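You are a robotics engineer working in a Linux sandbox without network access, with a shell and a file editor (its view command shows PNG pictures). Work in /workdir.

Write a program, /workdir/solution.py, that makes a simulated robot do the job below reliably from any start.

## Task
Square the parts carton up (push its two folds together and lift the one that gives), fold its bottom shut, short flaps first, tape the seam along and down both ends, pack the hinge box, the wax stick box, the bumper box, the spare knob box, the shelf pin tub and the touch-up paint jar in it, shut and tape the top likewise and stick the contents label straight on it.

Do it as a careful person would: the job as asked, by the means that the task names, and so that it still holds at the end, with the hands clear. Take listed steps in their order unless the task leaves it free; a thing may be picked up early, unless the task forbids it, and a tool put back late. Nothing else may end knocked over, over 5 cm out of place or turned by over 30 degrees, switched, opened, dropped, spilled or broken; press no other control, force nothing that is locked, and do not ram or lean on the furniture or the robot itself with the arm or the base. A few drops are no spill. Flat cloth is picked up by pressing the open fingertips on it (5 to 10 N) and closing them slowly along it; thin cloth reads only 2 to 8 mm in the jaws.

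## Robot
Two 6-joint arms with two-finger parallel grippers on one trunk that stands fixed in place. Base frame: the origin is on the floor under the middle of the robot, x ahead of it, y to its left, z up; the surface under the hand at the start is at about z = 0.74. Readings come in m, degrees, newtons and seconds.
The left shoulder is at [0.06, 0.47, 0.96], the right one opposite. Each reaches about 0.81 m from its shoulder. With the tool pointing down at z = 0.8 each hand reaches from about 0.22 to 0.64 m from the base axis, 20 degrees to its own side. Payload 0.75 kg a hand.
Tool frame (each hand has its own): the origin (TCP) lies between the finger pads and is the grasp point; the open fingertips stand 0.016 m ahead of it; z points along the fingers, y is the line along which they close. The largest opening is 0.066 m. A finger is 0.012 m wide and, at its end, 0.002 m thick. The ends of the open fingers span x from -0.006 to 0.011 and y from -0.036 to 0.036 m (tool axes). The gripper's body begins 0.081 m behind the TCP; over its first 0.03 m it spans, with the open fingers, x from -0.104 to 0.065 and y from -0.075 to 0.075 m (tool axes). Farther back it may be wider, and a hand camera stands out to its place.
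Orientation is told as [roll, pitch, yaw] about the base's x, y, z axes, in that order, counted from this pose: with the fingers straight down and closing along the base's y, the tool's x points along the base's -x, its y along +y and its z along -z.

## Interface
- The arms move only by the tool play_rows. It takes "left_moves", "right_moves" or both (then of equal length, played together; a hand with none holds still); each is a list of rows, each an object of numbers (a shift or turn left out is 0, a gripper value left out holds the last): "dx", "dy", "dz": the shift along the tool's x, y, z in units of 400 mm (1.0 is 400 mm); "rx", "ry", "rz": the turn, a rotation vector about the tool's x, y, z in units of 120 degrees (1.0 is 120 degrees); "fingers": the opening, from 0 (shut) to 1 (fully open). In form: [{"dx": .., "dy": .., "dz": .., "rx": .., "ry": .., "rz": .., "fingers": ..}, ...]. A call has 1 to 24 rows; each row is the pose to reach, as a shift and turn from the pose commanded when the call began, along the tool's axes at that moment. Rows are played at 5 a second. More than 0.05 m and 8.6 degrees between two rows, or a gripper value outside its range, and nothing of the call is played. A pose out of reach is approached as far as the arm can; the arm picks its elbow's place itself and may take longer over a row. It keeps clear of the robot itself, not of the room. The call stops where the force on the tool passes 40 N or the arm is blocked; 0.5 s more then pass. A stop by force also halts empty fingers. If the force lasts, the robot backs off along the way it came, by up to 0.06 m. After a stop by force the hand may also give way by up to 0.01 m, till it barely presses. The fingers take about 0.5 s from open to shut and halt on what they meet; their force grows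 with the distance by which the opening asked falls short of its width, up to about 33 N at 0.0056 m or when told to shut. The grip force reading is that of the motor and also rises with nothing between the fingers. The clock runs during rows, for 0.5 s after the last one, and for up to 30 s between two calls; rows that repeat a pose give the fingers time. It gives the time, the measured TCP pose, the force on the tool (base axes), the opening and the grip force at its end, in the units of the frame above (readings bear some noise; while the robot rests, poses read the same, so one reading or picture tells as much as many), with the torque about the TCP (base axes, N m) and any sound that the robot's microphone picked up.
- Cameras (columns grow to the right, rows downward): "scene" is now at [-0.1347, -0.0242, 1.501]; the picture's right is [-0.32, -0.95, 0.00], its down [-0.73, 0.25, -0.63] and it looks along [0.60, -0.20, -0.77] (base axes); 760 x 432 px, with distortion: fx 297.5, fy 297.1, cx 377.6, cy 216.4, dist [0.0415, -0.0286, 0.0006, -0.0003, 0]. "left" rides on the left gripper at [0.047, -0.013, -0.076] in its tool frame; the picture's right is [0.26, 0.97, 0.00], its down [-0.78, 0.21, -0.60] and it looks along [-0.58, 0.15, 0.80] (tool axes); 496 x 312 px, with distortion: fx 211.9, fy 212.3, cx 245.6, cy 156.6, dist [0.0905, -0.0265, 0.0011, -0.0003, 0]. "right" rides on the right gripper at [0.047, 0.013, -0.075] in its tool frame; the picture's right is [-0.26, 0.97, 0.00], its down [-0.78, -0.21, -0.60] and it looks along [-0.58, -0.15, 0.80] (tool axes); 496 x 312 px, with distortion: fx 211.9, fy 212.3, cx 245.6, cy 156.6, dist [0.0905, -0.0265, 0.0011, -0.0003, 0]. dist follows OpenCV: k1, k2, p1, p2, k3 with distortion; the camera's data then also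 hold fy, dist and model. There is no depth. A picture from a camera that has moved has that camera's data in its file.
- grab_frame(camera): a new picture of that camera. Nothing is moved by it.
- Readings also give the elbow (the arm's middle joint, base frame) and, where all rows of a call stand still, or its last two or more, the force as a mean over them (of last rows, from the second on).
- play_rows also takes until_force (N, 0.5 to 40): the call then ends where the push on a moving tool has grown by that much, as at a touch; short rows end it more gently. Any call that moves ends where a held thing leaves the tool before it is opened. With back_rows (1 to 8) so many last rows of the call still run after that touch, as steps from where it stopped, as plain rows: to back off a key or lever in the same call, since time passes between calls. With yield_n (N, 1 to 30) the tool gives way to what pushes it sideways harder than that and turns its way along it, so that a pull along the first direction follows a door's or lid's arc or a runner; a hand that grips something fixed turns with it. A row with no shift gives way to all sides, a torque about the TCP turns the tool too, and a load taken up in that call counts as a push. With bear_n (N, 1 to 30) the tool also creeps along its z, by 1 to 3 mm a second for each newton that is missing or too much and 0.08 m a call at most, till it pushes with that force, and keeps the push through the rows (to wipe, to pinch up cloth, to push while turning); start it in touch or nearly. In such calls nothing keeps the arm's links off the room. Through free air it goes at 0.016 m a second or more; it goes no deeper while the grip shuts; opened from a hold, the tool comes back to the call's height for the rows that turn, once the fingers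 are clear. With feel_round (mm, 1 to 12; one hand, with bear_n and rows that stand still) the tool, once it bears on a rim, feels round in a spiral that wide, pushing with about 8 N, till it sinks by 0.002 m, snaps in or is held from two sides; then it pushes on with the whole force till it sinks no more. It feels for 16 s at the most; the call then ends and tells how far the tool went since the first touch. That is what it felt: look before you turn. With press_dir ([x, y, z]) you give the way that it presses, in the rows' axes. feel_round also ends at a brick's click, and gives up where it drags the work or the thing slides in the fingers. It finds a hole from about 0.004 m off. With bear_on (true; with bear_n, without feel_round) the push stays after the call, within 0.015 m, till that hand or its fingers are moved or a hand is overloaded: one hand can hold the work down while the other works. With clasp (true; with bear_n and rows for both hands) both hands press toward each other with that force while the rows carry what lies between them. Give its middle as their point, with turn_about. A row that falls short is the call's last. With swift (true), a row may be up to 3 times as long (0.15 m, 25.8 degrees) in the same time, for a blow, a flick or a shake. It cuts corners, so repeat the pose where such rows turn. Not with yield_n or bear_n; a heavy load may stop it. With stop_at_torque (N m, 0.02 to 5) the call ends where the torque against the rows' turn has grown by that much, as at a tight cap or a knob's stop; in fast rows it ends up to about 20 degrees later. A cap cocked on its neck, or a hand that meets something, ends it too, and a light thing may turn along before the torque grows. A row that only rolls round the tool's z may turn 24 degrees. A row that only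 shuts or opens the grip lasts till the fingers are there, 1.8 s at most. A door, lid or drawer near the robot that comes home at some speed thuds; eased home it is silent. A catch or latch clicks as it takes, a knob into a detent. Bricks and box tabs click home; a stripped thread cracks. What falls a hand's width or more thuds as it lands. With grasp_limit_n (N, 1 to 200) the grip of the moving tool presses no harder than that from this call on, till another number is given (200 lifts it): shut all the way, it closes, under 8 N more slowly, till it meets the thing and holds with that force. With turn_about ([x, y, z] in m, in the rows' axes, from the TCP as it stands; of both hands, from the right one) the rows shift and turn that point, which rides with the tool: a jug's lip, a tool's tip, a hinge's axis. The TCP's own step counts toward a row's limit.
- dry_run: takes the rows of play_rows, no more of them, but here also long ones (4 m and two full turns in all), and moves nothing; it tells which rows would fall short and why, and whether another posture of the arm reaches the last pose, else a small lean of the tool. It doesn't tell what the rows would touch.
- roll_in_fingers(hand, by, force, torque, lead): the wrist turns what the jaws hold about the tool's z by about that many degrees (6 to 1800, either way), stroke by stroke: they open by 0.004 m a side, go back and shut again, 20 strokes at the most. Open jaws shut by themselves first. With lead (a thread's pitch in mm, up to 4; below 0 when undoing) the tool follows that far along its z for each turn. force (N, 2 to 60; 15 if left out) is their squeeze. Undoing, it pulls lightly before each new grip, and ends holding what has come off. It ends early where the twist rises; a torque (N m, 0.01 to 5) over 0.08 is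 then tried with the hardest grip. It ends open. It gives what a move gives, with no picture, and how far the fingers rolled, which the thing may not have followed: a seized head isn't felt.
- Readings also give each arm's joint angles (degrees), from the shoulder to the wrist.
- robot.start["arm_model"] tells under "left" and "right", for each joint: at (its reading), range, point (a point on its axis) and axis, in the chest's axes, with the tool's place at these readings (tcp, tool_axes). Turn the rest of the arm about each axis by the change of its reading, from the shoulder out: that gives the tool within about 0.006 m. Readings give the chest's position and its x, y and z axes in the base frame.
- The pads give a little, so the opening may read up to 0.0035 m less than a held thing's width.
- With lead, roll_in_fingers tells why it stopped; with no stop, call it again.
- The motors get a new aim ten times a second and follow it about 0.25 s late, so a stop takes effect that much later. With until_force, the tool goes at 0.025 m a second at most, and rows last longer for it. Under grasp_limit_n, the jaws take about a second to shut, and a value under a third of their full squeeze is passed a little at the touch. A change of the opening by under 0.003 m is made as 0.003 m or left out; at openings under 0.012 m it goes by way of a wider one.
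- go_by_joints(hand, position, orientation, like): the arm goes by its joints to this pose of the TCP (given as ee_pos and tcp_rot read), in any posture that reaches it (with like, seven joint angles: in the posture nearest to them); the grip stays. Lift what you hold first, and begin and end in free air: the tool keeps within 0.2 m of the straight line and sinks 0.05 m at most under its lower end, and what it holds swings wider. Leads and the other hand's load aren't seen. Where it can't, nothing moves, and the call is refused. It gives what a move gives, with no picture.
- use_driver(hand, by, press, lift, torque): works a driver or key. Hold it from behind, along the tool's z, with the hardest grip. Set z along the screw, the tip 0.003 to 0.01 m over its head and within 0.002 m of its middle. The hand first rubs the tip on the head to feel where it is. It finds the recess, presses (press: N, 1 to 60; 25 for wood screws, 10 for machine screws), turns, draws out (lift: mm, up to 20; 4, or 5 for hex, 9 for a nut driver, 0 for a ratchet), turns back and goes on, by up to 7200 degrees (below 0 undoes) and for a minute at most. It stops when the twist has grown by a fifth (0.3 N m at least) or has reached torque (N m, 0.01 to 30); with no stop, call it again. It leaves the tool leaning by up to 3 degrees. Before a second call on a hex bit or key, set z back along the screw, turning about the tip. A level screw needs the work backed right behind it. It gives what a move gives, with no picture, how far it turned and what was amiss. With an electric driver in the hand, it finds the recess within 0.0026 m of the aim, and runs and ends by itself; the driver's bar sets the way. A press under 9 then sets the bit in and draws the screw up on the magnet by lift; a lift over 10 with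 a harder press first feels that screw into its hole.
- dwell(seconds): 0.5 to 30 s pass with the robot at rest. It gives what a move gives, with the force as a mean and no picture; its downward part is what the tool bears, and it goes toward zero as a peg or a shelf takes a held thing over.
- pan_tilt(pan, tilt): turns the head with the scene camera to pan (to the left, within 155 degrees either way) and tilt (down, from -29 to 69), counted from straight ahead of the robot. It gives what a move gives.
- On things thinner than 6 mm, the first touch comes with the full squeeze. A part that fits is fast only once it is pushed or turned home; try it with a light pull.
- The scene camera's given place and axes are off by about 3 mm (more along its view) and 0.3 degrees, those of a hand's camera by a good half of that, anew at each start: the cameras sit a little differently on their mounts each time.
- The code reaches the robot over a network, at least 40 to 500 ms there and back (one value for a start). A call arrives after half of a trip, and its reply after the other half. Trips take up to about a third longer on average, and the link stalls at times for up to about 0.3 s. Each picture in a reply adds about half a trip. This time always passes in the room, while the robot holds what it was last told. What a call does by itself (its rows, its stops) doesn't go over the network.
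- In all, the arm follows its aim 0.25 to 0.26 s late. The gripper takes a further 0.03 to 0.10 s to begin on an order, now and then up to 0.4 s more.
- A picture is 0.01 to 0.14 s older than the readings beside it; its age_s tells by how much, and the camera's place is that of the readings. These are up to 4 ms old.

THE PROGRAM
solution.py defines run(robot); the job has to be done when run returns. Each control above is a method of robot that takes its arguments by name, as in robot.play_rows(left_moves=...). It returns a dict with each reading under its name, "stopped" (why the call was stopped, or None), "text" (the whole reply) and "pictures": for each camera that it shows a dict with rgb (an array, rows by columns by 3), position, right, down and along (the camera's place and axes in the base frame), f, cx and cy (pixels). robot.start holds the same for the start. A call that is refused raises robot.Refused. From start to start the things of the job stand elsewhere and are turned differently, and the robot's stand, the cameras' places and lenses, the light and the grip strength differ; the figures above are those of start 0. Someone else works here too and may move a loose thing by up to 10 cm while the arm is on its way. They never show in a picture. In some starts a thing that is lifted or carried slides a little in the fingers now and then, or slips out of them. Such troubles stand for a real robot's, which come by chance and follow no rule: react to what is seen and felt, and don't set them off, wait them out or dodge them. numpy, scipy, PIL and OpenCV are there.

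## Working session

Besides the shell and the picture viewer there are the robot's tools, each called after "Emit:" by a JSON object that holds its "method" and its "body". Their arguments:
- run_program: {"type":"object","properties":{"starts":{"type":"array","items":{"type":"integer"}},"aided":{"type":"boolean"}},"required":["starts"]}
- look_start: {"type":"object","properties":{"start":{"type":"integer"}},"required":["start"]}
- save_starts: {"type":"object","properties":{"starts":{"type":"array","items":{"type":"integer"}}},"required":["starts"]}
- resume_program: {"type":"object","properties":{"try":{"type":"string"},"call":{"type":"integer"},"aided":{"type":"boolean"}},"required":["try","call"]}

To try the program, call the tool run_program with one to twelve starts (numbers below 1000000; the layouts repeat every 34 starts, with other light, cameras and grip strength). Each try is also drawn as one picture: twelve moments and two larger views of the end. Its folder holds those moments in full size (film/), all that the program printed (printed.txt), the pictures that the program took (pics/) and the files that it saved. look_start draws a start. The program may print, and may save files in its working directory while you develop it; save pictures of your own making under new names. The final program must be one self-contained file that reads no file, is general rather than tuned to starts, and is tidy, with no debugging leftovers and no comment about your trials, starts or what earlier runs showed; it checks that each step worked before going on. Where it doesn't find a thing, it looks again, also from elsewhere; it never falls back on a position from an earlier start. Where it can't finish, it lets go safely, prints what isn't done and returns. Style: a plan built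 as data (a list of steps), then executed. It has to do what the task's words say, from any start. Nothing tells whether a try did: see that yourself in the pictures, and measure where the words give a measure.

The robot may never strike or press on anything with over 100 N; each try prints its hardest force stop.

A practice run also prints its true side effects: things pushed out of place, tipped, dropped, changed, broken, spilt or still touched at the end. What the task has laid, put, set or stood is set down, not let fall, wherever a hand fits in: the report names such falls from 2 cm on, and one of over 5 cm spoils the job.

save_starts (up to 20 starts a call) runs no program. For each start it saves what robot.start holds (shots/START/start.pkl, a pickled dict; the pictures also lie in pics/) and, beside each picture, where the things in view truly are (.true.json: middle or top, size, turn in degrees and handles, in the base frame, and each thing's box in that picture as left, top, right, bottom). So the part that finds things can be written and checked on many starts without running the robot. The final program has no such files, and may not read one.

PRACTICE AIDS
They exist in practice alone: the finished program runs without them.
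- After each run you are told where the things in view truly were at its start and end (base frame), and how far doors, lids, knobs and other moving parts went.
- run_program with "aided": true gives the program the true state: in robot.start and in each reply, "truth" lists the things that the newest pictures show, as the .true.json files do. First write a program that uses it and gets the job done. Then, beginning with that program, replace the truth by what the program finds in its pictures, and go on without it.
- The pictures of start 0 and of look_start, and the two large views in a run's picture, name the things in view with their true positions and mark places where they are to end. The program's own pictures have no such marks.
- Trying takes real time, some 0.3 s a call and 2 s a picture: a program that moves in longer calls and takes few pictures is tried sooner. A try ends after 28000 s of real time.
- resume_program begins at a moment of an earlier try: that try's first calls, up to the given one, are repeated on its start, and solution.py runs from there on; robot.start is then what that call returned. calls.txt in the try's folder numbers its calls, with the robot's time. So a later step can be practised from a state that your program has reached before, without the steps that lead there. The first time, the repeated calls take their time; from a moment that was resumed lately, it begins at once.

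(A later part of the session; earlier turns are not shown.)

```bash
cd /workdir && cat src/skills.py | head -420
```

```text
# ---------------------------------------------------------------- getting one's bearings

class Surveyor(Planner):
    lifted = False

    def __init__(self, robot):
        super().__init__(robot)
        self.head, self.items, self.packed, self.carried = None, {}, [], {}
        self.carton = self.placed = self.placed_for = None
        self.awkward = dict.fromkeys(ITEMS, 0)

    def scene(self, pan=-10, tilt=52):
        if self.head != (pan, tilt):
            self.call("pan_tilt", pan=pan, tilt=tilt)
            self.call("dwell", seconds=0.5)
            self.head = pan, tilt
        return self.look("scene")

    def rest(self, *hands):
        """Take the arms out of the head camera's view, unless they hold or press something."""
        for hand in hands or HANDS:
            busy = self.held[hand] is not None or self.arm[hand].push.any()
            if not busy and np.linalg.norm(self.target(hand)[0] - REST[hand][0]) > 0.03:
                self.transfer(hand, ik(hand, *REST[hand]))

    def calibrate(self):
        """Find the errors of the joints, mounts and cameras from views of the taped rectangle."""
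        self.swing(REST, {L: 1, R: 1})
        shots = [("scene", self.scene(*head), None) for head in ((-50, 58), (15, 50), (-20, 52))]
        mark = find_mark(shots[-1][1])
        for hand in HANDS:
            for p, angles in CALIBRATION_POSES[hand]:
                self.swing({hand: (vec(*p), aim(*angles))})
                self.call("dwell", seconds=0.5)
                shots.append((hand, self.picture(hand), self.arm[hand].q))
            self.swing({hand: REST[hand]})
        fit, support = fit_calibration(shots, mark)
        print(support, fit["mark"])  # DEV
        if min(support[L], support[R]) < 3:
            raise Trouble("the hand cameras see too little of the marked work place")
        self.use_calibration(fit)

    def use_calibration(self, fit):
        self.fit = fit  # DEV
        MOUNT.update(fit["mount"])
        self.camera_fix, self.mark = fit["camera"], vec(*fit["mark"], TABLE)
        for hand, arm in self.arm.items():
            arm.goal, arm.offset = arm.goal + fit["offset"][hand], fit["offset"][hand]
        self.things["back of the bench"] = [block(self.mark + vec(0.32, 1.0, 0.14), (0.2, 0.7, 0.28))]

    def map_bench(self):
        self.rest()
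        views = [self.scene(35), self.scene(10)]
        self.clutter = Clutter(views, self.mark)
        return views[-1]

    def survey(self):
        """Find all the things of the job, and the bare places on the bench."""
        view = self.map_bench()
        self.things["card"] = [find_card(view, self.mark)]
        self.see_feeder()
        self.note_items(view, ITEMS)
        self.see_gun()
        self.see_flat()
        missing = [name for name in ITEMS if name not in self.items]
        if missing:
            raise Trouble(f"cannot find the {missing[0]}")

    def search(self, what, find, fit, pans):
        """Find a thing with the head camera, if need be from other directions and with the arms out of the way."""
        for pan in pans:
            view = self.scene(pan)
            thing, score = find(view)
            thing, share = fit(thing, [view])
            check(self, what, thing, score, share)  # DEV
            if score > 0.3 and share > 0.6:
                return thing
            self.rest()
        raise Trouble(f"cannot find the {what}")

    def see_feeder(self):
        self.feeder = self.search("label", lambda view: find_label(view, (0.35, self.mark[1] + 0.17), (0.8, self.mark[1] + 0.65)),
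                                  fit_label, (0, 10, -10))
        self.things.update(feeder=self.feeder.blocks(), label=self.feeder.label_blocks())
        return self.feeder

    def see_gun(self):
        self.gun = self.search("tape gun", lambda view: find_gun(view, (0.18, -1.05), (0.85, self.mark[1] - 0.1)), fit_gun, (-35, -45, -25))
        self.things["gun"] = self.gun.blocks()
        return self.gun

    def see_flat(self):
        """Find the carton lying flat or, once its fold has been lifted, opened by any angle."""
        if self.lifted:
            view = self.scene(-20)
            tube, share = max((fit_carton(lying_tube(self.flat, angle), [view]) for angle in (85, 65, 45, 22)), key=lambda fit: fit[1])
            check(self, "carton", tube, share)  # DEV
            if share > 0.8 and tube.shear < 80:
                self.flat, self.things["carton"] = flattened(tube), tube.blocks()
                return self.flat
        self.flat = self.search("flat carton", lambda view: find_flat(view, (0.12, -0.85), (0.8, 0.2)), fit_flat, (-20, -30, -10))
        self.things["carton"] = self.flat.blocks()
        return self.flat

    def note_item(self, item):
        self.items[item.name], self.things[item.name] = item, item.blocks()

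    def all_but(self, name):
        """The blocks of the things that an item can neither be in nor on."""
        return self.blocks((name, "robot", "bench", "label", "carton"))

    def note_items(self, view, names):
        """Note where the picture shows the items, unless they are seen, or may be hidden, where they are known to be."""
        for name in names:
            known = self.items.get(name)
            item, sure = find_item(name, view, self.mark + vec(-0.18, -0.05, 0), (0.72, 0.8), self.all_but(name))
            check(self, name, item, sure, filling(known, view) if known else -1)  # DEV
            if known is not None and (np.linalg.norm(item.foot - known.foot) < 0.012 or likeness(known, view) > min(sure, 0.45)
                                      or view.sees(known.points(), self.blocks((name, "bench"))).mean() < 0.4):
                continue
            if sure > (0.3 if item.round else 0.13):
                self.note_item(item)


# ---------------------------------------------------------------- moving the items

class Handler(Surveyor):
    @staticmethod
    def pick_way(item, grip):
        p, axes = placed(grip, item.foot, rot(Z, item.yaw))
        return [(p - back * axes[:, 2], axes) for back in (0.08, 0.035, 0)] + [(p + 0.06 * Z, axes)]

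    def rate_grip(self, hand, item, grip):
        return self.rate(hand, self.pick_way(item, grip), item.fingers(0.02), (item.name, "bench"))

    def ranked_grips(self, hand, item, grips):
        """(rating, the item as seen from the end that is gripped, grip), best first."""
        options = [(min(self.rate_grip(hand, held, grip), 0.014) - 0.004 * (1 + grip[1][2, 2]) - 0.02 * (1 - grip[1][1, 1])
                    - 0.00001 * abs(wrap(held.yaw)), held, grip) for held in item.symmetries() for grip in grips]
        return sorted(options, key=lambda option: -option[0])

    def see_item(self, hand, known):
        """Find an item with a hand's camera, near where it is known to be."""
        view = self.look(hand)
        seen, sure = find_item(known.name, view, known.foot - 0.13, known.foot + 0.13, self.all_but(known.name))
        check(self, known.name, seen, sure, filling(known, view))  # DEV
        if (sure < 0.25 or np.linalg.norm(seen.foot - known.foot) > 0.04) and filling(known, view) > 0.7:
            seen = Item(known.name, known.foot, known.yaw, known.size)
        elif sure < 0.2:
            raise Missing(f"the {known.name} is not where it was")
        self.note_item(seen)
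        return seen

    def pick(self, hand, name, choose):
        """Pick an item up; choose(item) gives the item as it is to be gripped, and the grip."""
        for _ in range(4):
            item, grip = choose(self.items[name])
            self.make_ready(hand, self.pick_way(item, grip), 1)
            self.settle(hand)
            seen = self.see_item(hand, self.items[name])
            seen.yaw = item.yaw + (0 if item.round else wrap(seen.yaw - item.yaw, 90 if name == KNOB else 180))
            if np.linalg.norm(seen.foot - item.foot) < 0.012 and abs(seen.yaw - item.yaw) < 12:
                break
        else:
            raise Trouble(f"the {name} does not keep its place")
        _, near, at, up = self.pick_way(seen, grip)
        slant = seen.size[1] * (1 / grip[1][1, 1] - 1) * 1.6
        self.go(hand, *near, fingers=seen.fingers(0.02 + slant))
        self.settle(hand)
        self.go(hand, *at, step=0.012)
        self.settle(hand, 0.003, 1)
        show(self, hand, 'pick')  # DEV
        width = self.grip(hand, 0)
        print('  width', width)  # DEV
        if not -0.006 < width - seen.size[1] < 0.006 + slant:
            self.grip(hand, 1)
            self.go(hand, *up)
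            raise Trouble(f"the fingers missed the {name}")
        del self.things[name]
        self.held[hand], self.arm[hand].load, self.carried[hand] = seen.balls(grip), (0.6, np.zeros(3)), (seen, grip)
        self.go(hand, *up, step=0.02)
        self.check_holding(hand, seen.size[1])
        return seen, grip

    def check_holding(self, hand, width):
        if self.arm[hand].opening < width - 0.01:
            self.let_go(hand)
            raise Slipped(f"something slipped out of the {hand} hand")

    def set_down(self, hand, item, grip):
        hover, near, at, up = self.pick_way(item, grip)
        self.make_ready(hand, [up, at, hover])
        self.go(hand, *raised(at, 0.015))
        self.settle(hand)
        self.check_holding(hand, item.size[1])
        self.go(hand, *raised(at, -0.002), step=0.008)
        self.let_go(hand)
        self.grip(hand, (self.arm[hand].opening + 0.014) / FULL_OPENING)
        self.trace({hand: [near, hover]})
        self.note_item(item)

    def can_be_packed(self, item):
        return self.ranked_grips(L, item, packing_grips(item)[:1])[0][0] > 0.006

    def free_spot(self, hand, item, grip, places, yaws, margin, suits):
        """The item at the first of the places where it can be set down, and which suits it."""
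        stack = stacked(self.blocks((item.name, "bench")))
        for place in places:
            for yaw in yaws:
                spot = Item(item.name, place, yaw, item.size)
                outline = np.vstack([spot.points(), place + np.outer((1, -1), heading(yaw + 90)) * (item.size[1] / 2 + 0.009)])
                if (self.clutter.room(outline) > margin and distances(outline, stack).min() > 0.025
                        and self.rate_grip(hand, spot, grip) > 0.008 and suits(spot)):
                    return spot
        return None

    def move_item(self, hand, name, grips, *where):
        """Bring an item to a free spot; the arguments after its grips are those of free_spot."""
        spots = []

        def choose(item):
            for rating, held, grip in self.ranked_grips(hand, item, grips(item))[:8]:
                spots.append(rating > 0.002 - 0.003 * min(self.awkward[name], 3) and self.free_spot(hand, held, grip, *where))
                if spots[-1]:
                    print('  grip', hand, round(rating, 4), round(held.yaw), turn_of(grip[1] @ DOWN).round(), spots[-1].foot, spots[-1].yaw)  # DEV
                    return held, grip
            self.awkward[name] += 1
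            raise OutOfReach(f"the {hand} hand finds no grip on the {name}")

        _, grip = self.pick(hand, name, choose)
        self.set_down(hand, spots[-1], grip)

    def aside(self):
        """The items that stand out of the way of the work on the carton."""
        return [item for item in self.items.values() if item.foot[1] > 0.30]

    def leaves_all_in_reach(self, spot):
        known, self.things[spot.name] = self.things[spot.name], spot.blocks()
        near = [item for item in self.aside() if item.name != spot.name and np.linalg.norm(item.foot - spot.foot) < 0.17]
        good = all(map(self.can_be_packed, [spot] + near))
        self.things[spot.name] = known
        return good

    def bring_nearer(self, name):
        """Bring an item that the left hand cannot take well to the middle of the bench."""
        self.map_bench()
        item = self.items[name]
        ways = [(R, square_grips, 0.004), (L, slanting_grips, 0), (R, slanting_grips, 0)]
        hand, grips, _ = max(ways, key=lambda way: self.ranked_grips(way[0], item, way[1](item))[0][0] + way[2])
        middle = vec(0.36, 0.02, TABLE) if hand == R else vec(0.42, 0.1, TABLE)
        places = sorted((middle + vec(x, y, 0) for x in np.arange(-0.08, 0.14, 0.02) for y in np.arange(-0.1, 0.16, 0.02)),
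                        key=lambda p: np.linalg.norm(p - middle))
        self.move_item(hand, name, grips, places, (0, 180, 40, -140, -45, 135, 90, -90), 0.012,
                       lambda spot: self.ranked_grips(L, spot, square_grips(spot))[0][0] > 0.01)
        if hand == R:
            self.rest(R)

    def set_aside(self, name):
        item = self.items[name]
        if self.ranked_grips(L, item, square_grips(item))[0][0] < 0.007:
            self.bring_nearer(name)
        places = [vec(x, y, TABLE) for x in np.arange(0.28, 0.54, 0.015) for y in np.arange(0.315, 0.72, 0.005)]
        places = sorted((p for p in places if self.clutter.room([p]) > 0.03), key=lambda p: 0.03 * p[1] + 0.01 * p[0] - self.clutter.room([p]))
        self.move_item(L, name, square_grips, places, (0, 180), 0.003, self.leaves_all_in_reach)

    def clear_one(self):
        """Set aside the nearest item that is in the way of the work on the carton."""
        waiting = [item for item in self.items.values() if item not in self.aside()]
        if waiting:
            self.set_aside(min(waiting, key=lambda item: (self.awkward[item.name], np.linalg.norm(item.foot - MOUNT[L][0]))).name)
            self.note_items(self.scene(10), [item.name for item in self.items.values() if item not in self.aside()])


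# ---------------------------------------------------------------- squaring and carrying the carton

NOT_CARTON = ("carton", "bench")
CLASP_FINGERS, SHUT = {L: 0, R: 0.85}, {L: 0, R: 0}


class Erector(Handler):
    def note_carton(self, carton):
        self.carton, self.things["carton"] = carton, carton.blocks()
        return carton

    def see_carton(self):
        for pan in (-10, -10, 5, -25):
            view = self.scene(pan)
            carton, share = fit_carton(self.carton, [view])
            if share < 0.85:
                carton, share = max((carton, share), find_carton(self.carton, view), key=lambda fit: fit[1])
            check(self, "carton", carton, share)  # DEV
            if share > 0.8:
                return self.note_carton(carton)
            self.rest()
        raise Trouble(f"cannot find the carton {self.carton.stance}")

    def get_ready(self, see, ways, fingers):
        """Bring the hands to the first poses of ways(thing), and again if the thing has been moved meanwhile."""
        thing = see()
        for _ in range(4):
            planned = ways(thing)
            for hand in planned:
                self.make_ready(hand, planned[hand], fingers[hand])
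            thing = see()
            if all(np.linalg.norm(ways(thing)[hand][0][0] - planned[hand][0][0]) < 0.012 for hand in planned):
                return thing
        raise Trouble("the carton does not keep its place")

    def squaring_ratings(self, flat):
        tube = lying_tube(flat)
        yield self.clearance(flat.surface()) - 0.005
        yield self.clearance(Carton(flat.at(-0.145), flat.yaw, LYING, shear=-45).surface()) - 0.005
        left, right = squaring_ways(flat)
        yield self.rate(L, left, 0, NOT_CARTON)
        yield self.rate(R, sum(right, []), 1, NOT_CARTON)
        yield self.rate_both(joined(beside((tube.centre, tube.yaw, 90)), clasp(tube.centre, tube.yaw, 90)),
                             CLASP_FINGERS, NOT_CARTON)

    def slide_flat(self):
        """Drag the flat carton to where both hands can work on it."""
        rating, goal = best_of((Flat(*at) for at in places_round(0.39, -0.305, -90, (-0.048, 0.04, -0.06, 0.11), (0, 6, -6, 12, -12))),
                          self.squaring_ratings, 0.012)
        print('  goal', goal.middle, goal.yaw)  # DEV
        for force in (10, 10, 12, 15, 18):
            flat = self.see_flat()
            there = np.linalg.norm(flat.middle - goal.middle) < 0.008 and abs(flat.yaw - goal.yaw) < 3
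            if flat.angle > 10 or there and min(self.squaring_ratings(flat)) > min(rating, 0.008) - 0.006:
                return
            way = press_way(self.get_ready(self.see_flat, lambda flat: {R: press_way(flat, goal)}, {R: 1}), goal, force)
            self.trace({R: way[:3]}, step=0.015)
            self.trace({R: way[3:]}, step=0.015, turn=3)
        if min(self.squaring_ratings(self.see_flat())) < 0.003:
            raise Trouble("the flat carton does not slide to its place")

    def square(self):
        """Push the folds together, lift the right one and bend the carton past the square, so that it stays open."""
        def ways(flat):
            left, right = squaring_ways(flat)
            return {L: left, R: sum(right, [])}

        if self.flat.angle > 70:
            return
        left, (push, lift, over, back) = squaring_ways(self.get_ready(self.see_flat, ways, {L: 0, R: 1}))
        self.trace({L: left[:1], R: push[:1]})
        for hand in HANDS:
            self.settle(hand)
        self.trace({L: left[1:2], R: push[1:2]}, step=0.015)
        self.trace({L: left[2:3], R: push[2:]}, step=0.006); show(self, L); show(self, R); carton(self)
        behind = {hand: (self.target(hand)[0] - self.pose(hand)[0]) @ self.flat.along for hand in HANDS}
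        if self.flat.angle < 10 and behind[L] - behind[R] < 0.006:
            self.trace({L: left[1::-1], R: push[1::-1]}, step=0.012)
            raise Trouble("the hands do not bear on the carton's folds")
        self.lifted = True
        self.trace({R: lift}, step=0.01); show(self, R); carton(self)
        self.trace({L: left[3:]}); carton(self)
        self.trace({R: over}, step=0.015); show(self, R); carton(self)
        self.call("dwell", seconds=2)
        self.trace({R: back}, step=0.015); carton(self)

    def check_square(self):
        flat = self.see_flat()
        if flat.angle <= 70:
            raise Trouble("the carton does not stay open")
        self.note_carton(lying_tube(flat, flat.angle))

    def carry_ratings(self, K, goal):
        stages = carry_stages(K, goal)
        yield min(0.02, self.clearance(carried_surface(K, stages)) - 0.005) + max(0, 0.02 - self.clearance(K.surface()))
        ways = carry_ways(stages)
        yield min(self.reach(hand, ways[hand]) for hand in HANDS) + 0.005
        yield self.rate_both({hand: way[5:] for hand, way in ways.items()}, CLASP_FINGERS, NOT_CARTON)

    def stands_well(self, ratings):
        K, placed = self.carton, self.placed
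        if ratings == self.placed_for and np.linalg.norm(K.centre - placed.centre) < 0.015 and abs(K.yaw - placed.yaw) < 5:
            return True
        return all(rating > 0.005 for rating in ratings(K))

    def see_placed_carton(self):
        K = self.see_carton()
        if not self.stands_well(self.placed_for):
            raise Trouble("the carton is not where it was put")
        return K

    def relocate(self, ratings, places, stance, anyway=False):
        """Bring the carton to the best rated of the places, unless it stands well where it is."""
        K = goal = self.see_carton()
        if anyway or K.stance != stance or not self.stands_well(ratings):
            rating, goal = best_of((Carton(*at, stance, K.flaps if K.stance == stance else (0, 0)) for at in places),
                                   lambda goal: one_by_one(ratings(goal), self.carry_ratings(K, goal)), 0.014)
            if rating < -0.004:
                raise OutOfReach("there is no place for the carton that both hands can reach")
            print('  goal', goal.centre, goal.yaw)  # DEV
            self.carry(goal)
        self.placed, self.placed_for = goal, ratings

    def carry(self, goal):
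        """Clasp the carton between both hands, lift it, turn it about its length and set it down at the goal."""
        K = self.get_ready(self.see_carton, lambda K: carry_ways(carry_stages(K, goal)), CLASP_FINGERS)
        (first, *over, last), force = carry_stages(K, goal), CARRIES[K.stance, goal.stance].force
        self.trace(clasp(*first, gap=0.014))
        for hand in HANDS:
            self.settle(hand)
        self.trace(joined(clasp(*first, gap=0.001), clasp(*first, force=force)), step=0.007); show(self, L); show(self, R); carton(self)
        self.trace(clasp(*over[0], force=force), step=0.015); box_truth(self)
        self.trace(joined(*(clasp(*stage, force=force) for stage in over[1:])), step=0.015, turn=5); show(self, L); show(self, R); box_truth(self)
        self.trace(clasp(last[0] + 0.012 * Z, *last[1:], force=force), step=0.015)
        self.trace(clasp(last[0] - 0.004 * Z, *last[1:], force=force), step=0.006)
        self.note_carton(goal)
        skew = 0.0
        for _ in range(3 if goal.stance == ON_FLAPS and goal.flaps[0] < 30 else 0):
            if abs(self.see_carton().shear) < 1.2:
                break
            skew = np.clip(skew + self.carton.shear, -8, 8)
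            self.trace(clasp(*last, force=force, skew=skew))
        self.trace(joined(clasp(*last, skew=skew), clasp(*last, gap=0.012, skew=skew), beside(last)), step=0.008)
        self.see_carton()
```

```bash
cd /workdir && cat src/skills.py | tail -n +421
```

```text
# ---------------------------------------------------------------- shutting and taping

FOLD_TO = {"short": 140, "long": 86}


class Sealer(Erector):
    jammed = gun_home = taped = None

    def closing_ratings(self, K):
        yield self.clearance(K.surface()) - 0.005
        way = sum(tape_ways(K, GUN_GRIP), [])
        yield self.reach(R, way) - 0.005
        yield self.rate(L, side_hold_way(K), 0, NOT_CARTON)
        holding = arm_balls(L, ik(L, *side_hold_way(K)[-1][:2]), 0)
        yield min(gap_between(holding, arm_balls(R, q, 0.022, GUN_HELD)) for q in postures_for(R, way[8:])[0][1][::2]) - 0.003
        held, self.held[R] = self.held[R], GUN_HELD
        rating = min(self.rate(R, part, 0.33, NOT_CARTON + ("gun",)) + spare for part, spare in ((way[:5], 0.016), (way[4:], 0)))
        self.held[R] = held
        yield rating
        yield self.rate(L, hold_way(K), 1, NOT_CARTON)
        for kind, angle in FOLD_TO.items():
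            yield self.rate_both(flap_ways(K, kind, -20, angle), SHUT, NOT_CARTON)

    def bring_to_closing_place(self, stance):
        places = places_round(0.378, -0.125, -64, (-0.048, 0.03, -0.06, 0.035), (0, -4, 4, 8, -7))
        self.relocate(self.closing_ratings, places, stance, anyway=stance == ON_FLAPS and self.jammed == "short")

    def lag(self, hand):
        """How far the hand is from where it should be."""
        return float(np.linalg.norm(self.pose(hand)[0] - self.target(hand)[0]))

    def fold(self, kind):
        """Fold a pair of flaps far enough for their creases to set, and let them spring back."""
        if self.carton.flaps[1] > 30:
            return
        top, self.jammed = FOLD_TO[kind], None
        K = self.get_ready(self.see_placed_carton, lambda K: dict(reversed(flap_ways(K, kind, -20, top).items())), SHUT)
        self.trace({hand: way[:1] for hand, way in flap_ways(K, kind, -20, top).items()})
        for hand in HANDS:
            self.settle(hand)
        for first, last in ((-20, 30), (30, 80), (80, top)):
            went = self.trace(flap_ways(K, kind, first, last), step=0.015); show(self, L); show(self, R); carton(self)
            if not went or last < 90 and max(map(self.lag, HANDS)) > 0.016:
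                self.jammed = kind
                self.trace(flap_ways(K, kind, first, -20, 0))
                raise Trouble(f"the {kind} flaps jam")
        self.call("dwell", seconds=12 if kind == "short" else 3); carton(self)
        self.trace(flap_ways(K, kind, top, 55 if kind == "short" else 30, 0), step=0.015)
        self.trace({hand: [raised(self.target(hand), 0.05)] for hand in HANDS})
        self.note_carton(K.with_flaps(84, 0 if kind == "short" else 50))
        self.see_carton()

    def press(self, way, fingers):
        self.make_ready(L, way, fingers)
        self.settle(L)
        self.trace({L: way[1:]}, step=0.012); show(self, L, 'press'); carton(self)

    def lift_off(self, hand):
        p, axes = self.target(hand)
        self.trace({hand: [(p + 0.01 * Z, axes), (p + 0.035 * Z - 0.025 * axes[:, 2], axes)]}, step=0.008)

    def gun_ways(self, gun, grip=GUN_GRIP):
        """The ways down to the gun and up with it, with the least tilt that the wrist allows."""
        for tilt in range(6, 24, 2):
            down, up = gun_way(gun, grip, tilt), raising_way(gun, grip, tilt)
            try:
                margin, path = postures_for(R, down + up)[0]
            except OutOfReach:
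                continue
            if min(margin, *(joint_margin(q - self.arm[R].offset) for q in path)) > 2.5:
                print('  tilt', tilt)  # DEV
                return down, up
        raise OutOfReach("the right hand does not reach the tape gun")

    def take_gun(self):
        self.restore_gun()
        self.rest(R)
        gun = self.get_ready(self.see_gun, lambda gun: {R: sum(self.gun_ways(gun), [])}, {R: 0.7})
        self.settle(R)
        seen, share = fit_gun(gun, [self.look(R)]); check(self, "tape gun", seen, share)
        self.gun = seen if share > 0.5 else gun
        (above, near, at), up = self.gun_ways(self.gun)
        self.go(R, *near)
        self.settle(R)
        self.go(R, *at, step=0.015)
        self.settle(R, 0.003, 1); show(self, R, 'gun')
        width = self.grip(R, 0); print('  gun', width, self.reply['right_grip_force'])
        if not 0.014 < width < 0.036:
            self.grip(R, 0.7)
            self.go(R, *above)
            raise Trouble("the fingers missed the tape gun's handle")
        del self.things["gun"]
        self.gun_home = self.gun
        self.hold_gun(GUN_GRIP)
        self.trace({R: up[:1]}, step=0.006); show(self, R); self.look(R); true_grip(self, GUN_GRIP)
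        self.trace({R: up[1:-1]}, step=0.015); show(self, R); true_grip(self, GUN_GRIP)
        self.trace({R: up[-1:]}, step=0.015); show(self, R); true_grip(self, GUN_GRIP)

    def hold_gun(self, grip):
        self.gun_grip, self.held[R] = grip, in_tool(GUN_BALLS, grip)
        self.arm[R].load = 4.3, (vec(0.11, 0.01, 0) - grip[0]) @ grip[1]
        self.arm[R].point = (ROLLER - grip[0]) @ grip[1]

    def see_gun_in_hand(self):
        self.check_holding(R, 0.022)
        views = [self.look(R), self.scene(-25)]
        grip, share = fit_grip(GUN_RED, gun_edges, self.gun_grip, self.pose(R), views, (0.012, 0.006, 0.003))
        print('  gun grip', grip[0], turn_of(grip[1] @ GUN_GRIP[1].T).round(1), round(share, 2)); true_grip(self, self.gun_grip)  # DEV
        if share < 0.3 or pivot_between(grip, self.gun_grip) < 6:
            grip = self.gun_grip[0] + (share > 0.3) * (grip[0] - self.gun_grip[0]) * X, self.gun_grip[1]
        self.hold_gun(grip)
        return grip

    def return_gun(self):
        down, up = self.gun_ways(self.gun)
        self.make_ready(R, (down + up)[::-1])
        grip = self.see_gun_in_hand()
        down, up = self.gun_ways(self.gun, grip if pivot_between(grip, GUN_GRIP) < 15 else (grip[0], GUN_GRIP[1]))
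        self.go(R, *raised(up[-2], 0.015))
        self.settle(R)
        self.trace({R: up[-2::-1]}, step=0.012); show(self, R)
        self.let_go(R)
        self.trace({R: [between(up[0], down[-1], 0.5)]})
        self.grip(R, 0.7)
        self.trace({R: down[-2::-1]})
        self.things["gun"] = self.gun.blocks()

    def see_fallen_gun(self):
        self.rest(R)
        gun = self.search("tape gun", lambda view: find_fallen_gun(view, (0.15, self.mark[1] - 0.5), (0.8, 0.15)), fit_gun, (-35, -15, -50))
        self.things["gun"] = gun.blocks()
        return gun

    def righting_options(self, gun):
        """Goals and grips for the next move that brings the gun toward lying in its place: off its back, off its rim, or home."""
        rolls = {0: [0], -90: [-28], 90: [28], 180: [-105, 105]}[gun.roll]
        places = [(self.gun_home.handle, self.gun_home.yaw)] * (gun.roll == 0) + places_round(
            0.39, self.mark[1] - 0.26, 0, (-0.036, 0.06, -0.03, 0.12), (0, 20, -20))[::5]
        for place, yaw in places:
            for turn, roll, flip, lean in product((0, 1), rolls, (180, 0), (0, 15, -15, 30, -30)):
                shortest = wrap(yaw - gun.yaw)
                yield Gun(place, gun.yaw + shortest - turn * np.copysign(360, shortest), roll), aim(gun.yaw, 90 + lean, flip)

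    def righting_ratings(self, gun, goal, axes):
        down, along, away, guns = righting_way(gun, goal, axes)
        swept = np.vstack([each.at(GUN_HULL[::3]) for each in guns])
        stack = stacked(self.blocks(("gun", "bench")))
        yield distances(swept, stack).min() + max(0, 0.02 - distances(gun.at(GUN_HULL), stack).min())
        yield min(each.at(HUB)[1] for each in guns) - self.mark[1] + 0.43
        yield self.rate(R, down + along + away, 0.8, ("gun", "bench"))

    def restore_gun(self):
        """See that the gun lies as it did; if it has fallen, turn it onto its side and bring it back."""
        for _ in range(7 if self.gun_home else 0):
            gun, home = self.see_fallen_gun(), self.gun_home
            if gun.roll == 0 and np.linalg.norm(gun.at(HUB) - home.at(HUB)) < 0.03 and abs(wrap(gun.yaw - home.yaw)) < 12:
                self.gun_home = None
                return
            rating, move = best_of(self.righting_options(gun), lambda move: self.righting_ratings(gun, *move), 0.008)
            if rating < -0.005:
                break
            print('  righting', move[0].handle, move[0].yaw, move[0].roll, turn_of(move[1] @ DOWN).round())  # DEV
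            down, along, away, _ = righting_way(gun, *move)
            self.make_ready(R, down + along + away, 1)
            self.settle(R)
            self.trace({R: down[1:]}, step=0.015)
            if self.grip(R, 0) > 0.012:
                print('  gun', self.arm[R].opening)  # DEV
                self.arm[R].load = 4.3, np.zeros(3)
                self.trace({R: along}, step=0.015, turn=4); show(self, R)
            else:
                away = down[-2::-1]
            self.let_go(R)
            self.grip(R, 1)
            self.trace({R: away}, step=0.012)
            self.things["gun"] = move[0].blocks()
        if self.gun_home:
            raise Trouble("the tape gun is not back in its place")

    def roll(self, K, first, last):
        """Lead the gun through these parts of its way along the carton."""
        grip = self.see_gun_in_hand()
        parts = tape_ways(K, grip)
        loose = first == 0 and (pivot_between(grip, GUN_GRIP) > 15 or np.linalg.norm(grip[0] - GUN_GRIP[0]) > 0.02)
        if loose or self.reach(R, sum(parts[first:], [])) < 0.002:
            raise Trouble("the tape gun has turned in the fingers")
        for number in range(first, last + 1):
            for point in parts[number]:
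                self.trace({R: [point]}, step=0.01); print(self.n, gun_true(self, K, grip))
            if number in (0, 1, 3):
                self.settle(R)

    def tape(self):
        K = self.see_placed_carton()
        if self.taped == K.stance:
            return
        self.rest(L)
        self.take_gun()
        self.make_ready(R, sum(tape_ways(K, self.gun_grip), []))
        K = self.get_ready(self.see_placed_carton, lambda K: {L: hold_way(K)}, {L: 1})
        self.press(hold_way(K), 1)
        self.note_carton(K.with_flaps(90, 90))
        K = self.see_carton()
        self.roll(K, 0, 2)
        self.lift_off(L)
        self.press(side_hold_way(K), 0)
        self.roll(K, 3, 5)
        self.taped = K.stance
        self.lift_off(L)
        self.return_gun()

    def check_tape(self):
        """Each hand's camera looks at its end of the strip."""
        self.rest(L)
        K = self.see_carton()
        for hand, side in ((R, 1), (L, -1)):
            view = self.view_from(hand, K.at(side * 0.27, 0, 0.12), K.at(side * 0.1, 0, -0.02))
            places = [(side * along, 0.002) for along in (0.01, 0.04, 0.07, 0.1)] + [(side * 0.124, up) for up in (-0.012, -0.022, -0.032)]
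            print('  tape', [round(tape_contrast(view, K, side * .124, -d / 100), 1) for d in range(1, 8)])  # DEV
            if any(tape_contrast(view, K, *place) < 0.15 for place in places):
                self.taped = None
                raise Trouble("the tape does not run along the whole seam and down both ends")


# ---------------------------------------------------------------- packing and labelling

class Packer(Sealer):
    def rate_berth(self, K, item, grip):
        return self.rate(L, packing_way(K, item, grip), item.fingers(0.01), NOT_CARTON + (item.name,))

    def packing_ratings(self, K):
        yield self.clearance(K.surface()) - 0.005
        yield 0.008 + 0.3 * (self.clutter.bare_to - K.surface()[:, 1].max())
        for item in map(self.items.get, BERTHS):
            yield max(self.rate_berth(K, item, grip) for grip in packing_grips(item))
        stage = carry_stages(K, K)[0]
        yield self.rate_both(joined(beside(stage), clasp(*stage)), CLASP_FINGERS, NOT_CARTON)

    def bring_to_packing_place(self):
        self.relocate(self.packing_ratings, places_round(0.36, 0, -78, (-0.048, 0.04, -0.075, 0.05), (0, 6, -6, 12, -12, 18)), UPRIGHT)

    def packing_grip(self, item):
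        """The item as it is to be gripped, and the grip; None if the left hand cannot bring it from its place to its berth."""
        grips = [grip for grip in packing_grips(item) if self.rate_berth(self.carton, item, grip) > 0.002]
        options = [option for grip in grips for option in self.ranked_grips(L, item, [grip])[:1] if option[0] > 0]
        return max(options, key=lambda option: min(option[0], 0.005))[1:] if options else None

    def pack(self, name):
        def choose(item):
            choice = self.packing_grip(item)
            if choice is None:
                raise OutOfReach(f"the left hand cannot bring the {name} into the carton")
            return choice

        try:
            if self.packing_grip(self.items[name]) is None:
                self.set_aside(name)
            self.put_in(*self.pick(L, name, choose))
        except Missing as trouble:
            print("Looking into the carton, as", trouble)
        K = self.carton
        share = share_inside(self.items[name], K, self.view_from(L, K.at(0, 0, 0.27), K.at(0, 0, -0.08))); print('  inside', share); in_carton(self, name)
        if share < 0.55:
            raise Trouble(f"the {name} is not in the carton")
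        self.things.pop(name, None)
        self.packed.append(name)

    def lower_in(self, way):
        """Lower the held item between the flaps; if something is in the way, go up again."""
        self.go(L, *way[0])
        self.settle(L)
        for pose in way[1:3]:
            if not self.go(L, *pose, step=0.012) or self.lag(L) > 0.016:
                show(self, L, 'blocked')  # DEV
                self.go(L, vec(*self.target(L)[0][:2], way[0][0][2]), step=0.015)
                return False
            self.settle(L, 0.002, 2); show(self, L, 'in')
        return True

    def put_in(self, item, grip):
        for inset in (0.25, 0.45, 0.05):
            K = self.get_ready(self.see_placed_carton, lambda K: {L: packing_way(K, item, grip, inset)}, {L: None})
            way = packing_way(K, item, grip, inset)
            self.check_holding(L, item.size[1])
            if self.lower_in(way):
                break
        else:
            raise Trouble(f"the way into the carton is blocked for the {item.name}")
        self.trace({L: way[3:]}, step=0.006)
        self.settle(L, 0.003, 1); show(self, L, 'at')
        self.check_holding(L, item.size[1])
        self.let_go(L)
        self.grip(L, item.fingers(0.01))
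        self.go(L, *raised(way[-1], 0.03), step=0.012)
        self.go(L, *raised(way[-1], way[0][0][2] - way[-1][0][2]))


LABEL_TURNS = (-55, -60, -50, -65, -45, -70)


class Labeller(Packer):
    def rate_turn(self, K, turn):
        """How well the label can be brought onto the carton with the fingers turned so far from its length."""
        skip = NOT_CARTON + ("label",)
        return min(self.rate(L, laying_way(K, turn), 0, skip), self.rate(L, pinching_way(self.feeder, turn), 0.35, skip, K.blocks()) + 0.002)

    def label_ratings(self, K):
        yield self.clearance(K.surface()) - 0.005
        yield self.rate(R, dab_way(K, 0.046) + dab_way(K, -0.048), 0.7, NOT_CARTON)
        yield best_of(LABEL_TURNS, lambda turn: [self.rate_turn(K, turn)], 0.014)[0]

    def take_label(self):
        """Put the carton where the label can be laid on it, and peel the label off the feeder."""
        if self.held[L] is not None:
            return
        self.see_feeder()
        self.relocate(self.label_ratings, places_round(0.355, -0.15, -56, (-0.036, 0.03, -0.06, 0.065), (0, -5, 5, -10)), UPRIGHT)
        K = self.see_placed_carton()
        _, self.turn = best_of(LABEL_TURNS, lambda turn: [self.rate_turn(K, turn)], 0.014)
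        feeder = self.get_ready(self.see_feeder, lambda feeder: {L: pinching_way(feeder, self.turn)}, {L: 0.35})
        _, near, at, *up = pinching_way(feeder, self.turn)
        self.go(L, *near)
        self.settle(L)
        self.go(L, *at, step=0.01)
        self.settle(L); show(self, L)
        self.grip(L, 0)
        self.trace({L: up}, step=0.008); label_true(self, K)
        del self.things["label"]
        self.held[L] = np.array([(0, 0, 0.02, 0.01)])

    def label_pivot(self):
        """How far the label has turned between the fingers."""
        p, axes = self.pose(L)
        for pan in (-10, 5, -25):
            pivot, share = fit_hanging_label(p + 0.016 * axes[:, 2], axes @ pinch_axes(0, self.turn).T, self.scene(pan))
            print('  label pivot', pivot, share)  # DEV
            if share > 0.5:
                return pivot if abs(pivot) > 3 else 0.0
        self.let_go(L)
        self.grip(L, 0.35)
        raise Trouble("the label is not between the fingers")

    def lay_label(self):
        """Lay the label down; the right hand holds it there while the left one lets go."""
        K = self.get_ready(self.see_carton, lambda K: {L: laying_way(K, self.turn)}, {L: None}); label_true(self, K)
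        way = laying_way(K, self.turn - self.label_pivot())
        self.go(L, *way[1])
        self.settle(L)
        self.trace({L: way[2:-2]}, step=0.005); label_true(self, K); show(self, L)
        self.make_ready(R, dab_way(K, 0.03), 0.7)
        self.settle(R)
        self.trace({R: dab_way(K, 0.03)[1:]}, step=0.01); label_true(self, K)
        self.let_go(L)
        self.grip(L, 0.15)
        self.trace({L: way[-2:-1]}, step=0.004)
        self.trace({L: way[-1:]}); label_true(self, K)

    def press_label(self):
        """Press the label on all along, and see that it lies straight on the carton."""
        K = self.carton
        self.rest(L)
        if self.arm[R].push.any():
            self.trace({R: dab_way(K, 0.03)[1:2]}, step=0.012)
        else:
            self.make_ready(R, dab_way(K, 0.046), 0.7)
        for along in (0.046, 0, -0.025, -0.048):
            _, over, on = dab_way(K, along)
            self.trace({R: [over, on]}, step=0.012); label_true(self, K)
            self.trace({R: [over]}, step=0.012)
        self.trace({R: dab_way(K, along)[:1]})
        self.rest()
        K = self.see_carton(); label_true(self, K)
        top = K.at(0, 0, 0.002)
        label = self.search("label on the carton", lambda view: find_label(view, top - 0.12, top + 0.12, top[2], K.yaw), fit_label, (-10, 5, -25))
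        print('  label at', (label.middle - top) @ rot(Z, K.yaw), label.yaw - K.yaw)  # DEV
        if abs(label.yaw - K.yaw) > 6:
            raise Trouble("the label is not straight")
```

```bash
cd /workdir && cat src/ways.py
```

```text
# ---------------------------------------------------------------- the hands' ways, given the things' places

L, R = HANDS


def joined(*ways):
    """Ways for both hands, one after the other."""
    return {hand: sum((way[hand] for way in ways), []) for hand in HANDS}


def press_way(flat, goal, force=10):
    """The right hand's open fingertips press on the flat carton and drag it; it follows a turn only while it slides."""
    strokes = 1 + 2 * int(abs(goal.yaw - flat.yaw) / 9 + 0.6)
    way = []
    for k in range(strokes + 1):
        share = k / strokes
        at = Flat(flat.middle + (goal.middle - flat.middle) * share - 0.04 * Y * (k % 2 == 1 and k < strokes), flat.yaw + (goal.yaw - flat.yaw) * share)
        way.append((*tip(at.at(-0.015, 0, 0.011), aim(at.yaw + 180, 84)), -force * Z))
    return [raised(way[0], 0.07), raised(way[0], 0.012)] + way + [raised(way[-1], 0.004), raised(way[-1], 0.07)]


def squaring_ways(flat):
    """The left hand's way as a stop at the left fold; the right one's in parts: push, lift, bend over, let back."""
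    def stop(along, up, press=0.0):
        return (*tip(flat.at(-0.205, 0.01) + along * u + up * Z, aim(flat.yaw + 15, 48, -90)), -press * Z)

    def poke(angle, push, up=0.0, press=0.0):
        """One fingertip is at the right fold and stays hooked behind it; as that rises, the other one comes down on the upper wall."""
        axes = aim(flat.yaw + 180, np.interp(angle, [40, 75], [45, 80]), np.interp(angle, [40, 85], [28, 45]))
        edge = flat.at(0.035, 0.01, 0.004) + WIDTH * (np.cos(np.radians(angle)) * u + np.sin(np.radians(angle)) * Z)
        push += np.interp(angle, [95, 135], [0, -0.006])
        up += np.interp(angle, [60, 85], [0, -0.005])
        other = axes[:, 1] * np.sign(axes[:, 1] @ (Z - u))
        return (*tip(edge - push * u + up * Z + 0.004 * axes[:, 0] + 0.034 * other, axes), -press * Z)

    u, first = flat.along, flat.angle
    left = [stop(-0.015, 0.04), stop(-0.014, -0.001, 4), stop(0.006, -0.001, 4), stop(-0.04, 0.02), stop(-0.15, 0.2)]
    rising = [(8, 0.012), (14, 0.012), (20, 0.008)] + [(angle, 0.004) for angle in range(30, 71, 10)] + [(78, 0.002, 0, 3)]
    right = [[poke(first, -0.015, 0.04), poke(first, -0.014, -0.003), poke(first, 0.012 if first < 10 else 0.002, -0.003)],
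             [poke(*point) for point in rising if point[0] > first + 3] + [poke(85, 0.001, 0, 10)],
             [poke(angle, 0, 0, np.interp(angle, [100, 130], [10, 6])) for angle in range(95, 136, 10)],
             [poke(angle, 0, up) for angle, up in ((128, 0), (118, 0.002), (108, 0.006), (100, 0.02), (100, 0.055))]]
    return left, right


def lying_tube(flat, angle=85):
    return Carton(flat.at(WIDTH / 2 * (np.cos(np.radians(angle)) - 1)), flat.yaw, LYING, shear=90 - angle)


def flattened(tube):
    return Flat(tube.centre + WIDTH / 2 * (1 - np.sin(np.radians(tube.shear))) * tube.along, tube.yaw, 90 - tube.shear)


Carry = namedtuple("Carry", "roll turn up top force")
CARRIES = {(LYING, ON_FLAPS): Carry(90, -90, 0, 0.94, 12), (ON_FLAPS, ON_FLAPS): Carry(0, 0, 0, 0.91, 12),
           (ON_FLAPS, UPRIGHT): Carry(-35, 180, -0.025, 0.94, 12), (UPRIGHT, UPRIGHT): Carry(180, 0, 0.025, 0.85, 15)}


def carry_stages(K, goal):
    """Where the clasped point goes, as (point, azimuth, roll): from the carton's place, through the air, to the goal."""
    carry = CARRIES[K.stance, goal.stance]
    start = K.centre + carry.up * K.up
    end = goal.centre + carry.up * np.cos(np.radians(carry.turn)) * Z
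    over = [(vec(*(start + (end - start) * k)[:2], carry.top), K.yaw + (goal.yaw - K.yaw) * k, carry.roll + carry.turn * k)
            for k in np.linspace(0, 1, 13)]
    return [(start, *over[0][1:])] + over + [(end, *over[-1][1:])]


def carried_surface(K, stages):
    """Points of the carton all along its way."""
    start, _, first = stages[0]
    own = K.surface() - start
    return np.vstack([p + own @ (rot(Z, az - K.yaw) @ rot(K.along, roll - first)).T for p, az, roll in stages])


def beside(stage):
    return clasp(stage[0] + 0.02 * Z, *stage[1:], 0.035)


def carry_ways(stages):
    return joined(beside(stages[0]), *(clasp(*stage) for stage in stages), beside(stages[-1]))


def clasp(point, az, roll, gap=0.0, force=0.0, skew=0.0):
    """Both hands on the carton's end walls: the left one is a pivot, the right one's two fingertips turn it."""
    u = heading(az)
    up, lean = rot(u, roll) @ Z, np.radians(6 * np.cos(np.radians(roll)))
    z = rot(Z, skew) @ (-np.cos(lean) * u - np.sin(lean) * up)
    left, right = aim(az, 7), frame(z, np.cross(z, up))
    reach = (LENGTH / 2 + BOARD + 0.001 + gap) * u
    return {L: [(*tip(point - reach + 0.006 * left[:, 0], left), force * u)],
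            R: [(*tip(point + reach - 0.002 * right[:, 0], right), -force * u)]}


def flap_ways(K, kind, first, last, effort=1.0):
    """Both hands' shut fingertips push a pair of flaps from one angle to another, against each other."""
    az, ways = K.yaw, {}
    if kind == "short":
        hands = {L: (-1, aim(az - K.shear, 60)), R: (1, aim(az - K.shear + 180, 60))}
        radii, moments, shift = [0.068, 0.05], [0, 0.3, 0.35, 0.12], 0.0
    else:
        hands = {L: (1, aim(az - 28, 42, 90)), R: (-1, aim(az + 91, 55, 180))}
        radii, moments, shift = [0.066, 0.066], [0, 0.4, 0.45, 0.3], -0.055
    for hand, (side, axes) in hands.items():
        hinge, inward = K.hinge(kind, side)
        ways[hand] = []
        for angle in np.linspace(first, last, int(abs(last - first) / 12) + 2):
            radius, moment = np.interp(angle, [60, 110], radii), np.interp(angle, [-3, 15, 45, 90], moments)
            point = on_flap(hinge + shift * K.along, inward, angle, radius, 0.006)
            ways[hand].append((*tip(point, axes), on_flap(0, inward, angle, 0, -effort * moment / radius)))
    return ways


def hold_way(K):
    """The left hand's open fingertips press one long flap each."""
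    axes = aim(K.yaw, 50)
    return [(*tip(K.at(-0.07, 0, up), axes), -force * Z) for up, force in ((0.085, 0), (0.05, 0), (0.03, 3), (0.004, 14))]


def side_hold_way(K):
    """The left hand holds the carton down beside the seam."""
    axes = aim(K.yaw - 45, 27, -90)
    return [(*tip(K.at(-0.068, across, up), axes), -force * Z) for across, up, force in ((0.08, 0.04, 0), (0.06, 0.015, 0), (0.06, 0.004, 12))]


def gun_pose(K, grip, along, up, lean, twist=0.0, push=(0, 0)):
    """The tool pose that puts the roller over the seam; the gun leans forward by lean and pushes along and down."""
    c, s = np.cos(np.radians(lean)), np.sin(np.radians(lean))
    x, y = s * K.along - c * Z, c * K.along + s * Z
    axes = rot(K.along, -twist) @ np.column_stack([x, y, np.cross(x, y)])
    return (*placed(grip, K.at(along, 0, up) - axes @ ROLLER, axes), push[0] * K.along - push[1] * Z)


def tape_ways(K, grip):
    """The roller's way in parts: to the far wall, up it, along the first of the seam, along the rest, down the near wall, away."""
    low = K.stance == UPRIGHT
    tail, start, end, twist = (0.043, -60, 66, 14) if low else (0.06, -66, 70, 0)
    parts = ([(0.17, -tail + 0.04, start), (0.16, -tail + 0.01, start), (0.14, -tail, start)],
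             [(0.133, -tail, start, 0, (-6, 0)), (0.133, -0.008, start, 0, (-6, 0)), (0.145, 0.02, -40), (0.108, 0.025, 0)],
             [(0.108, 0.012, 0, 0, (0, 6)), (0.03, 0.012, 5, 0, (0, 6))],
             [(-0.108, 0.012, 10, 0, (0, 6)), (-0.115, 0.025, 25), (-0.15, 0.015, 56, twist / 3), (-0.148, -0.014, end, twist / 2)],
             [(-0.134, -0.014, end, twist / 2, (5, 0)), (-0.134, -tail - 0.003, end, twist, (5, 0))],
             [(-0.155, -tail, end - 5, twist), (-0.16, -0.025, 50, twist / 2), (-0.16, 0, 35), (-0.16, 0.03, 20), (-0.16, 0.07, 10)])
    return [[gun_pose(K, grip, *point) for point in part] for part in parts]


def gun_way(gun, grip, tilt):
    """Down to the handle; the tool is tilted sideways a little, which keeps the wrist off its limit."""
    p, axes = gun.handle + gun.axes @ grip[0], gun.axes @ rot(X, -tilt) @ grip[1]
    return [(p - back * axes[:, 2], axes) for back in (0.09, 0.04, 0)]


def raising_way(gun, grip, tilt):
    """Held out level, the gun would sink between the fingers: it is rolled up on its rim, and only then lifted."""
    rim = gun.handle + gun.axes @ RIM
    way = [(*placed(grip, rim - axes @ RIM, axes), -2.5 * Z) for axes in (gun.axes @ rot(X, -angle) for angle in np.linspace(tilt, 75, 14))]
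    return way + [raised(way[-1], 0.06)]


def righting_way(gun, goal, axes):
    """The hand takes the handle from above, carries the gun low to the goal's place and yaw, and rolls it as far as the goal."""
    grip = GUN_GRIP[0] * X + 0.003 * gun.axes[2], gun.axes.T @ axes
    guns = [Gun(gun.handle + (goal.handle - gun.handle) * k, gun.yaw + (goal.yaw - gun.yaw) * k, gun.roll) for k in np.linspace(0, 1, 13)]
    start = gun.roll if gun.roll * goal.roll >= 0 else -gun.roll
    guns += [Gun(goal.handle, goal.yaw, roll) for roll in np.linspace(start, goal.roll, 8)[1:]]
    first, *_, last = poses = [placed(grip, each.handle, each.axes) for each in guns]
    return ([(first[0] - back * axes[:, 2], axes) for back in (0.09, 0.04, 0)], [raised(pose, 0.008) for pose in poses] + [last],
            [(last[0] - back * last[1][:, 2], last[1]) for back in (0.045, 0.08)], guns)


def berth_pose(K, item, grip, along, up, inset=0.0):
    """The item leans toward the carton's middle, so that the gripper fits between the flaps, and stands on its inner edge."""
    berth = BERTHS[item.name]
    half = np.copysign(item.size[1] / 2, berth.across)
    axes = rot(K.along, 460 * berth.across) @ rot(Z, K.yaw)
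    edge = vec(*K.at(along, berth.across * (1 - inset) - half)[:2], TABLE + berth.level + up)
    return placed(grip, edge + half * axes[:, 1], axes)


def packing_way(K, item, grip, inset=0.25):
    """Over the carton, in between the flaps (nearer to the middle by inset), down, along to the berth, down onto it."""
    berth = BERTHS[item.name]
    entry = berth_pose(K, item, grip, berth.first, max(0.014, 0.055 - berth.level), inset)
    return [(vec(*entry[0][:2], 0.985), entry[1]), entry] + [
        berth_pose(K, item, grip, along, up) for along, up in ((berth.first, 0.009), (berth.last, 0.008), (berth.last, -0.001))]


def pinch_axes(yaw, turn):
    return aim(yaw + turn, 14, -90)


def pinching_way(feeder, turn):
    """The left hand takes the label by its free corner and peels it off."""
    p, axes = tip(feeder.middle + feeder.axes @ PINCH - 0.001 * Z, pinch_axes(feeder.yaw, turn))
    return [(p - back * axes[:, 2], axes) for back in (0.075, 0.04, 0)] + [
        (p + feeder.axes @ by, axes) for by in (vec(-0.01, 0, 0.02), vec(-0.03, 0, 0.06), vec(-0.04, 0.02, 0.13))]


def laying_way(K, turn):
    """The label's far end hangs down and touches first; then the rest is laid on, and the fingers draw back."""
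    axes = aim(K.yaw + turn, 8, -90)
    way = [tip(K.at(PINCH[0] + 0.016 * min(1, up / 0.05) ** 2, PINCH[1] + LABEL_ACROSS, up + 0.002), axes)
           for up in (0.1, 0.07, 0.05, 0.04, 0.03, 0.02, 0.008)]
    return way + [(way[-1][0] - back * axes[:, 2] + up * Z, axes) for back, up in ((0.035, 0), (0.085, 0.04))]


def dab_way(K, along):
    """The right hand's open fingertips press the label on."""
    axes = aim(K.yaw + 180, 55)
    return [(*tip(K.at(along, LABEL_ACROSS, up), axes), -force * Z) for up, force in ((0.04, 0), (0.008, 0), (0.002, 10))]
```

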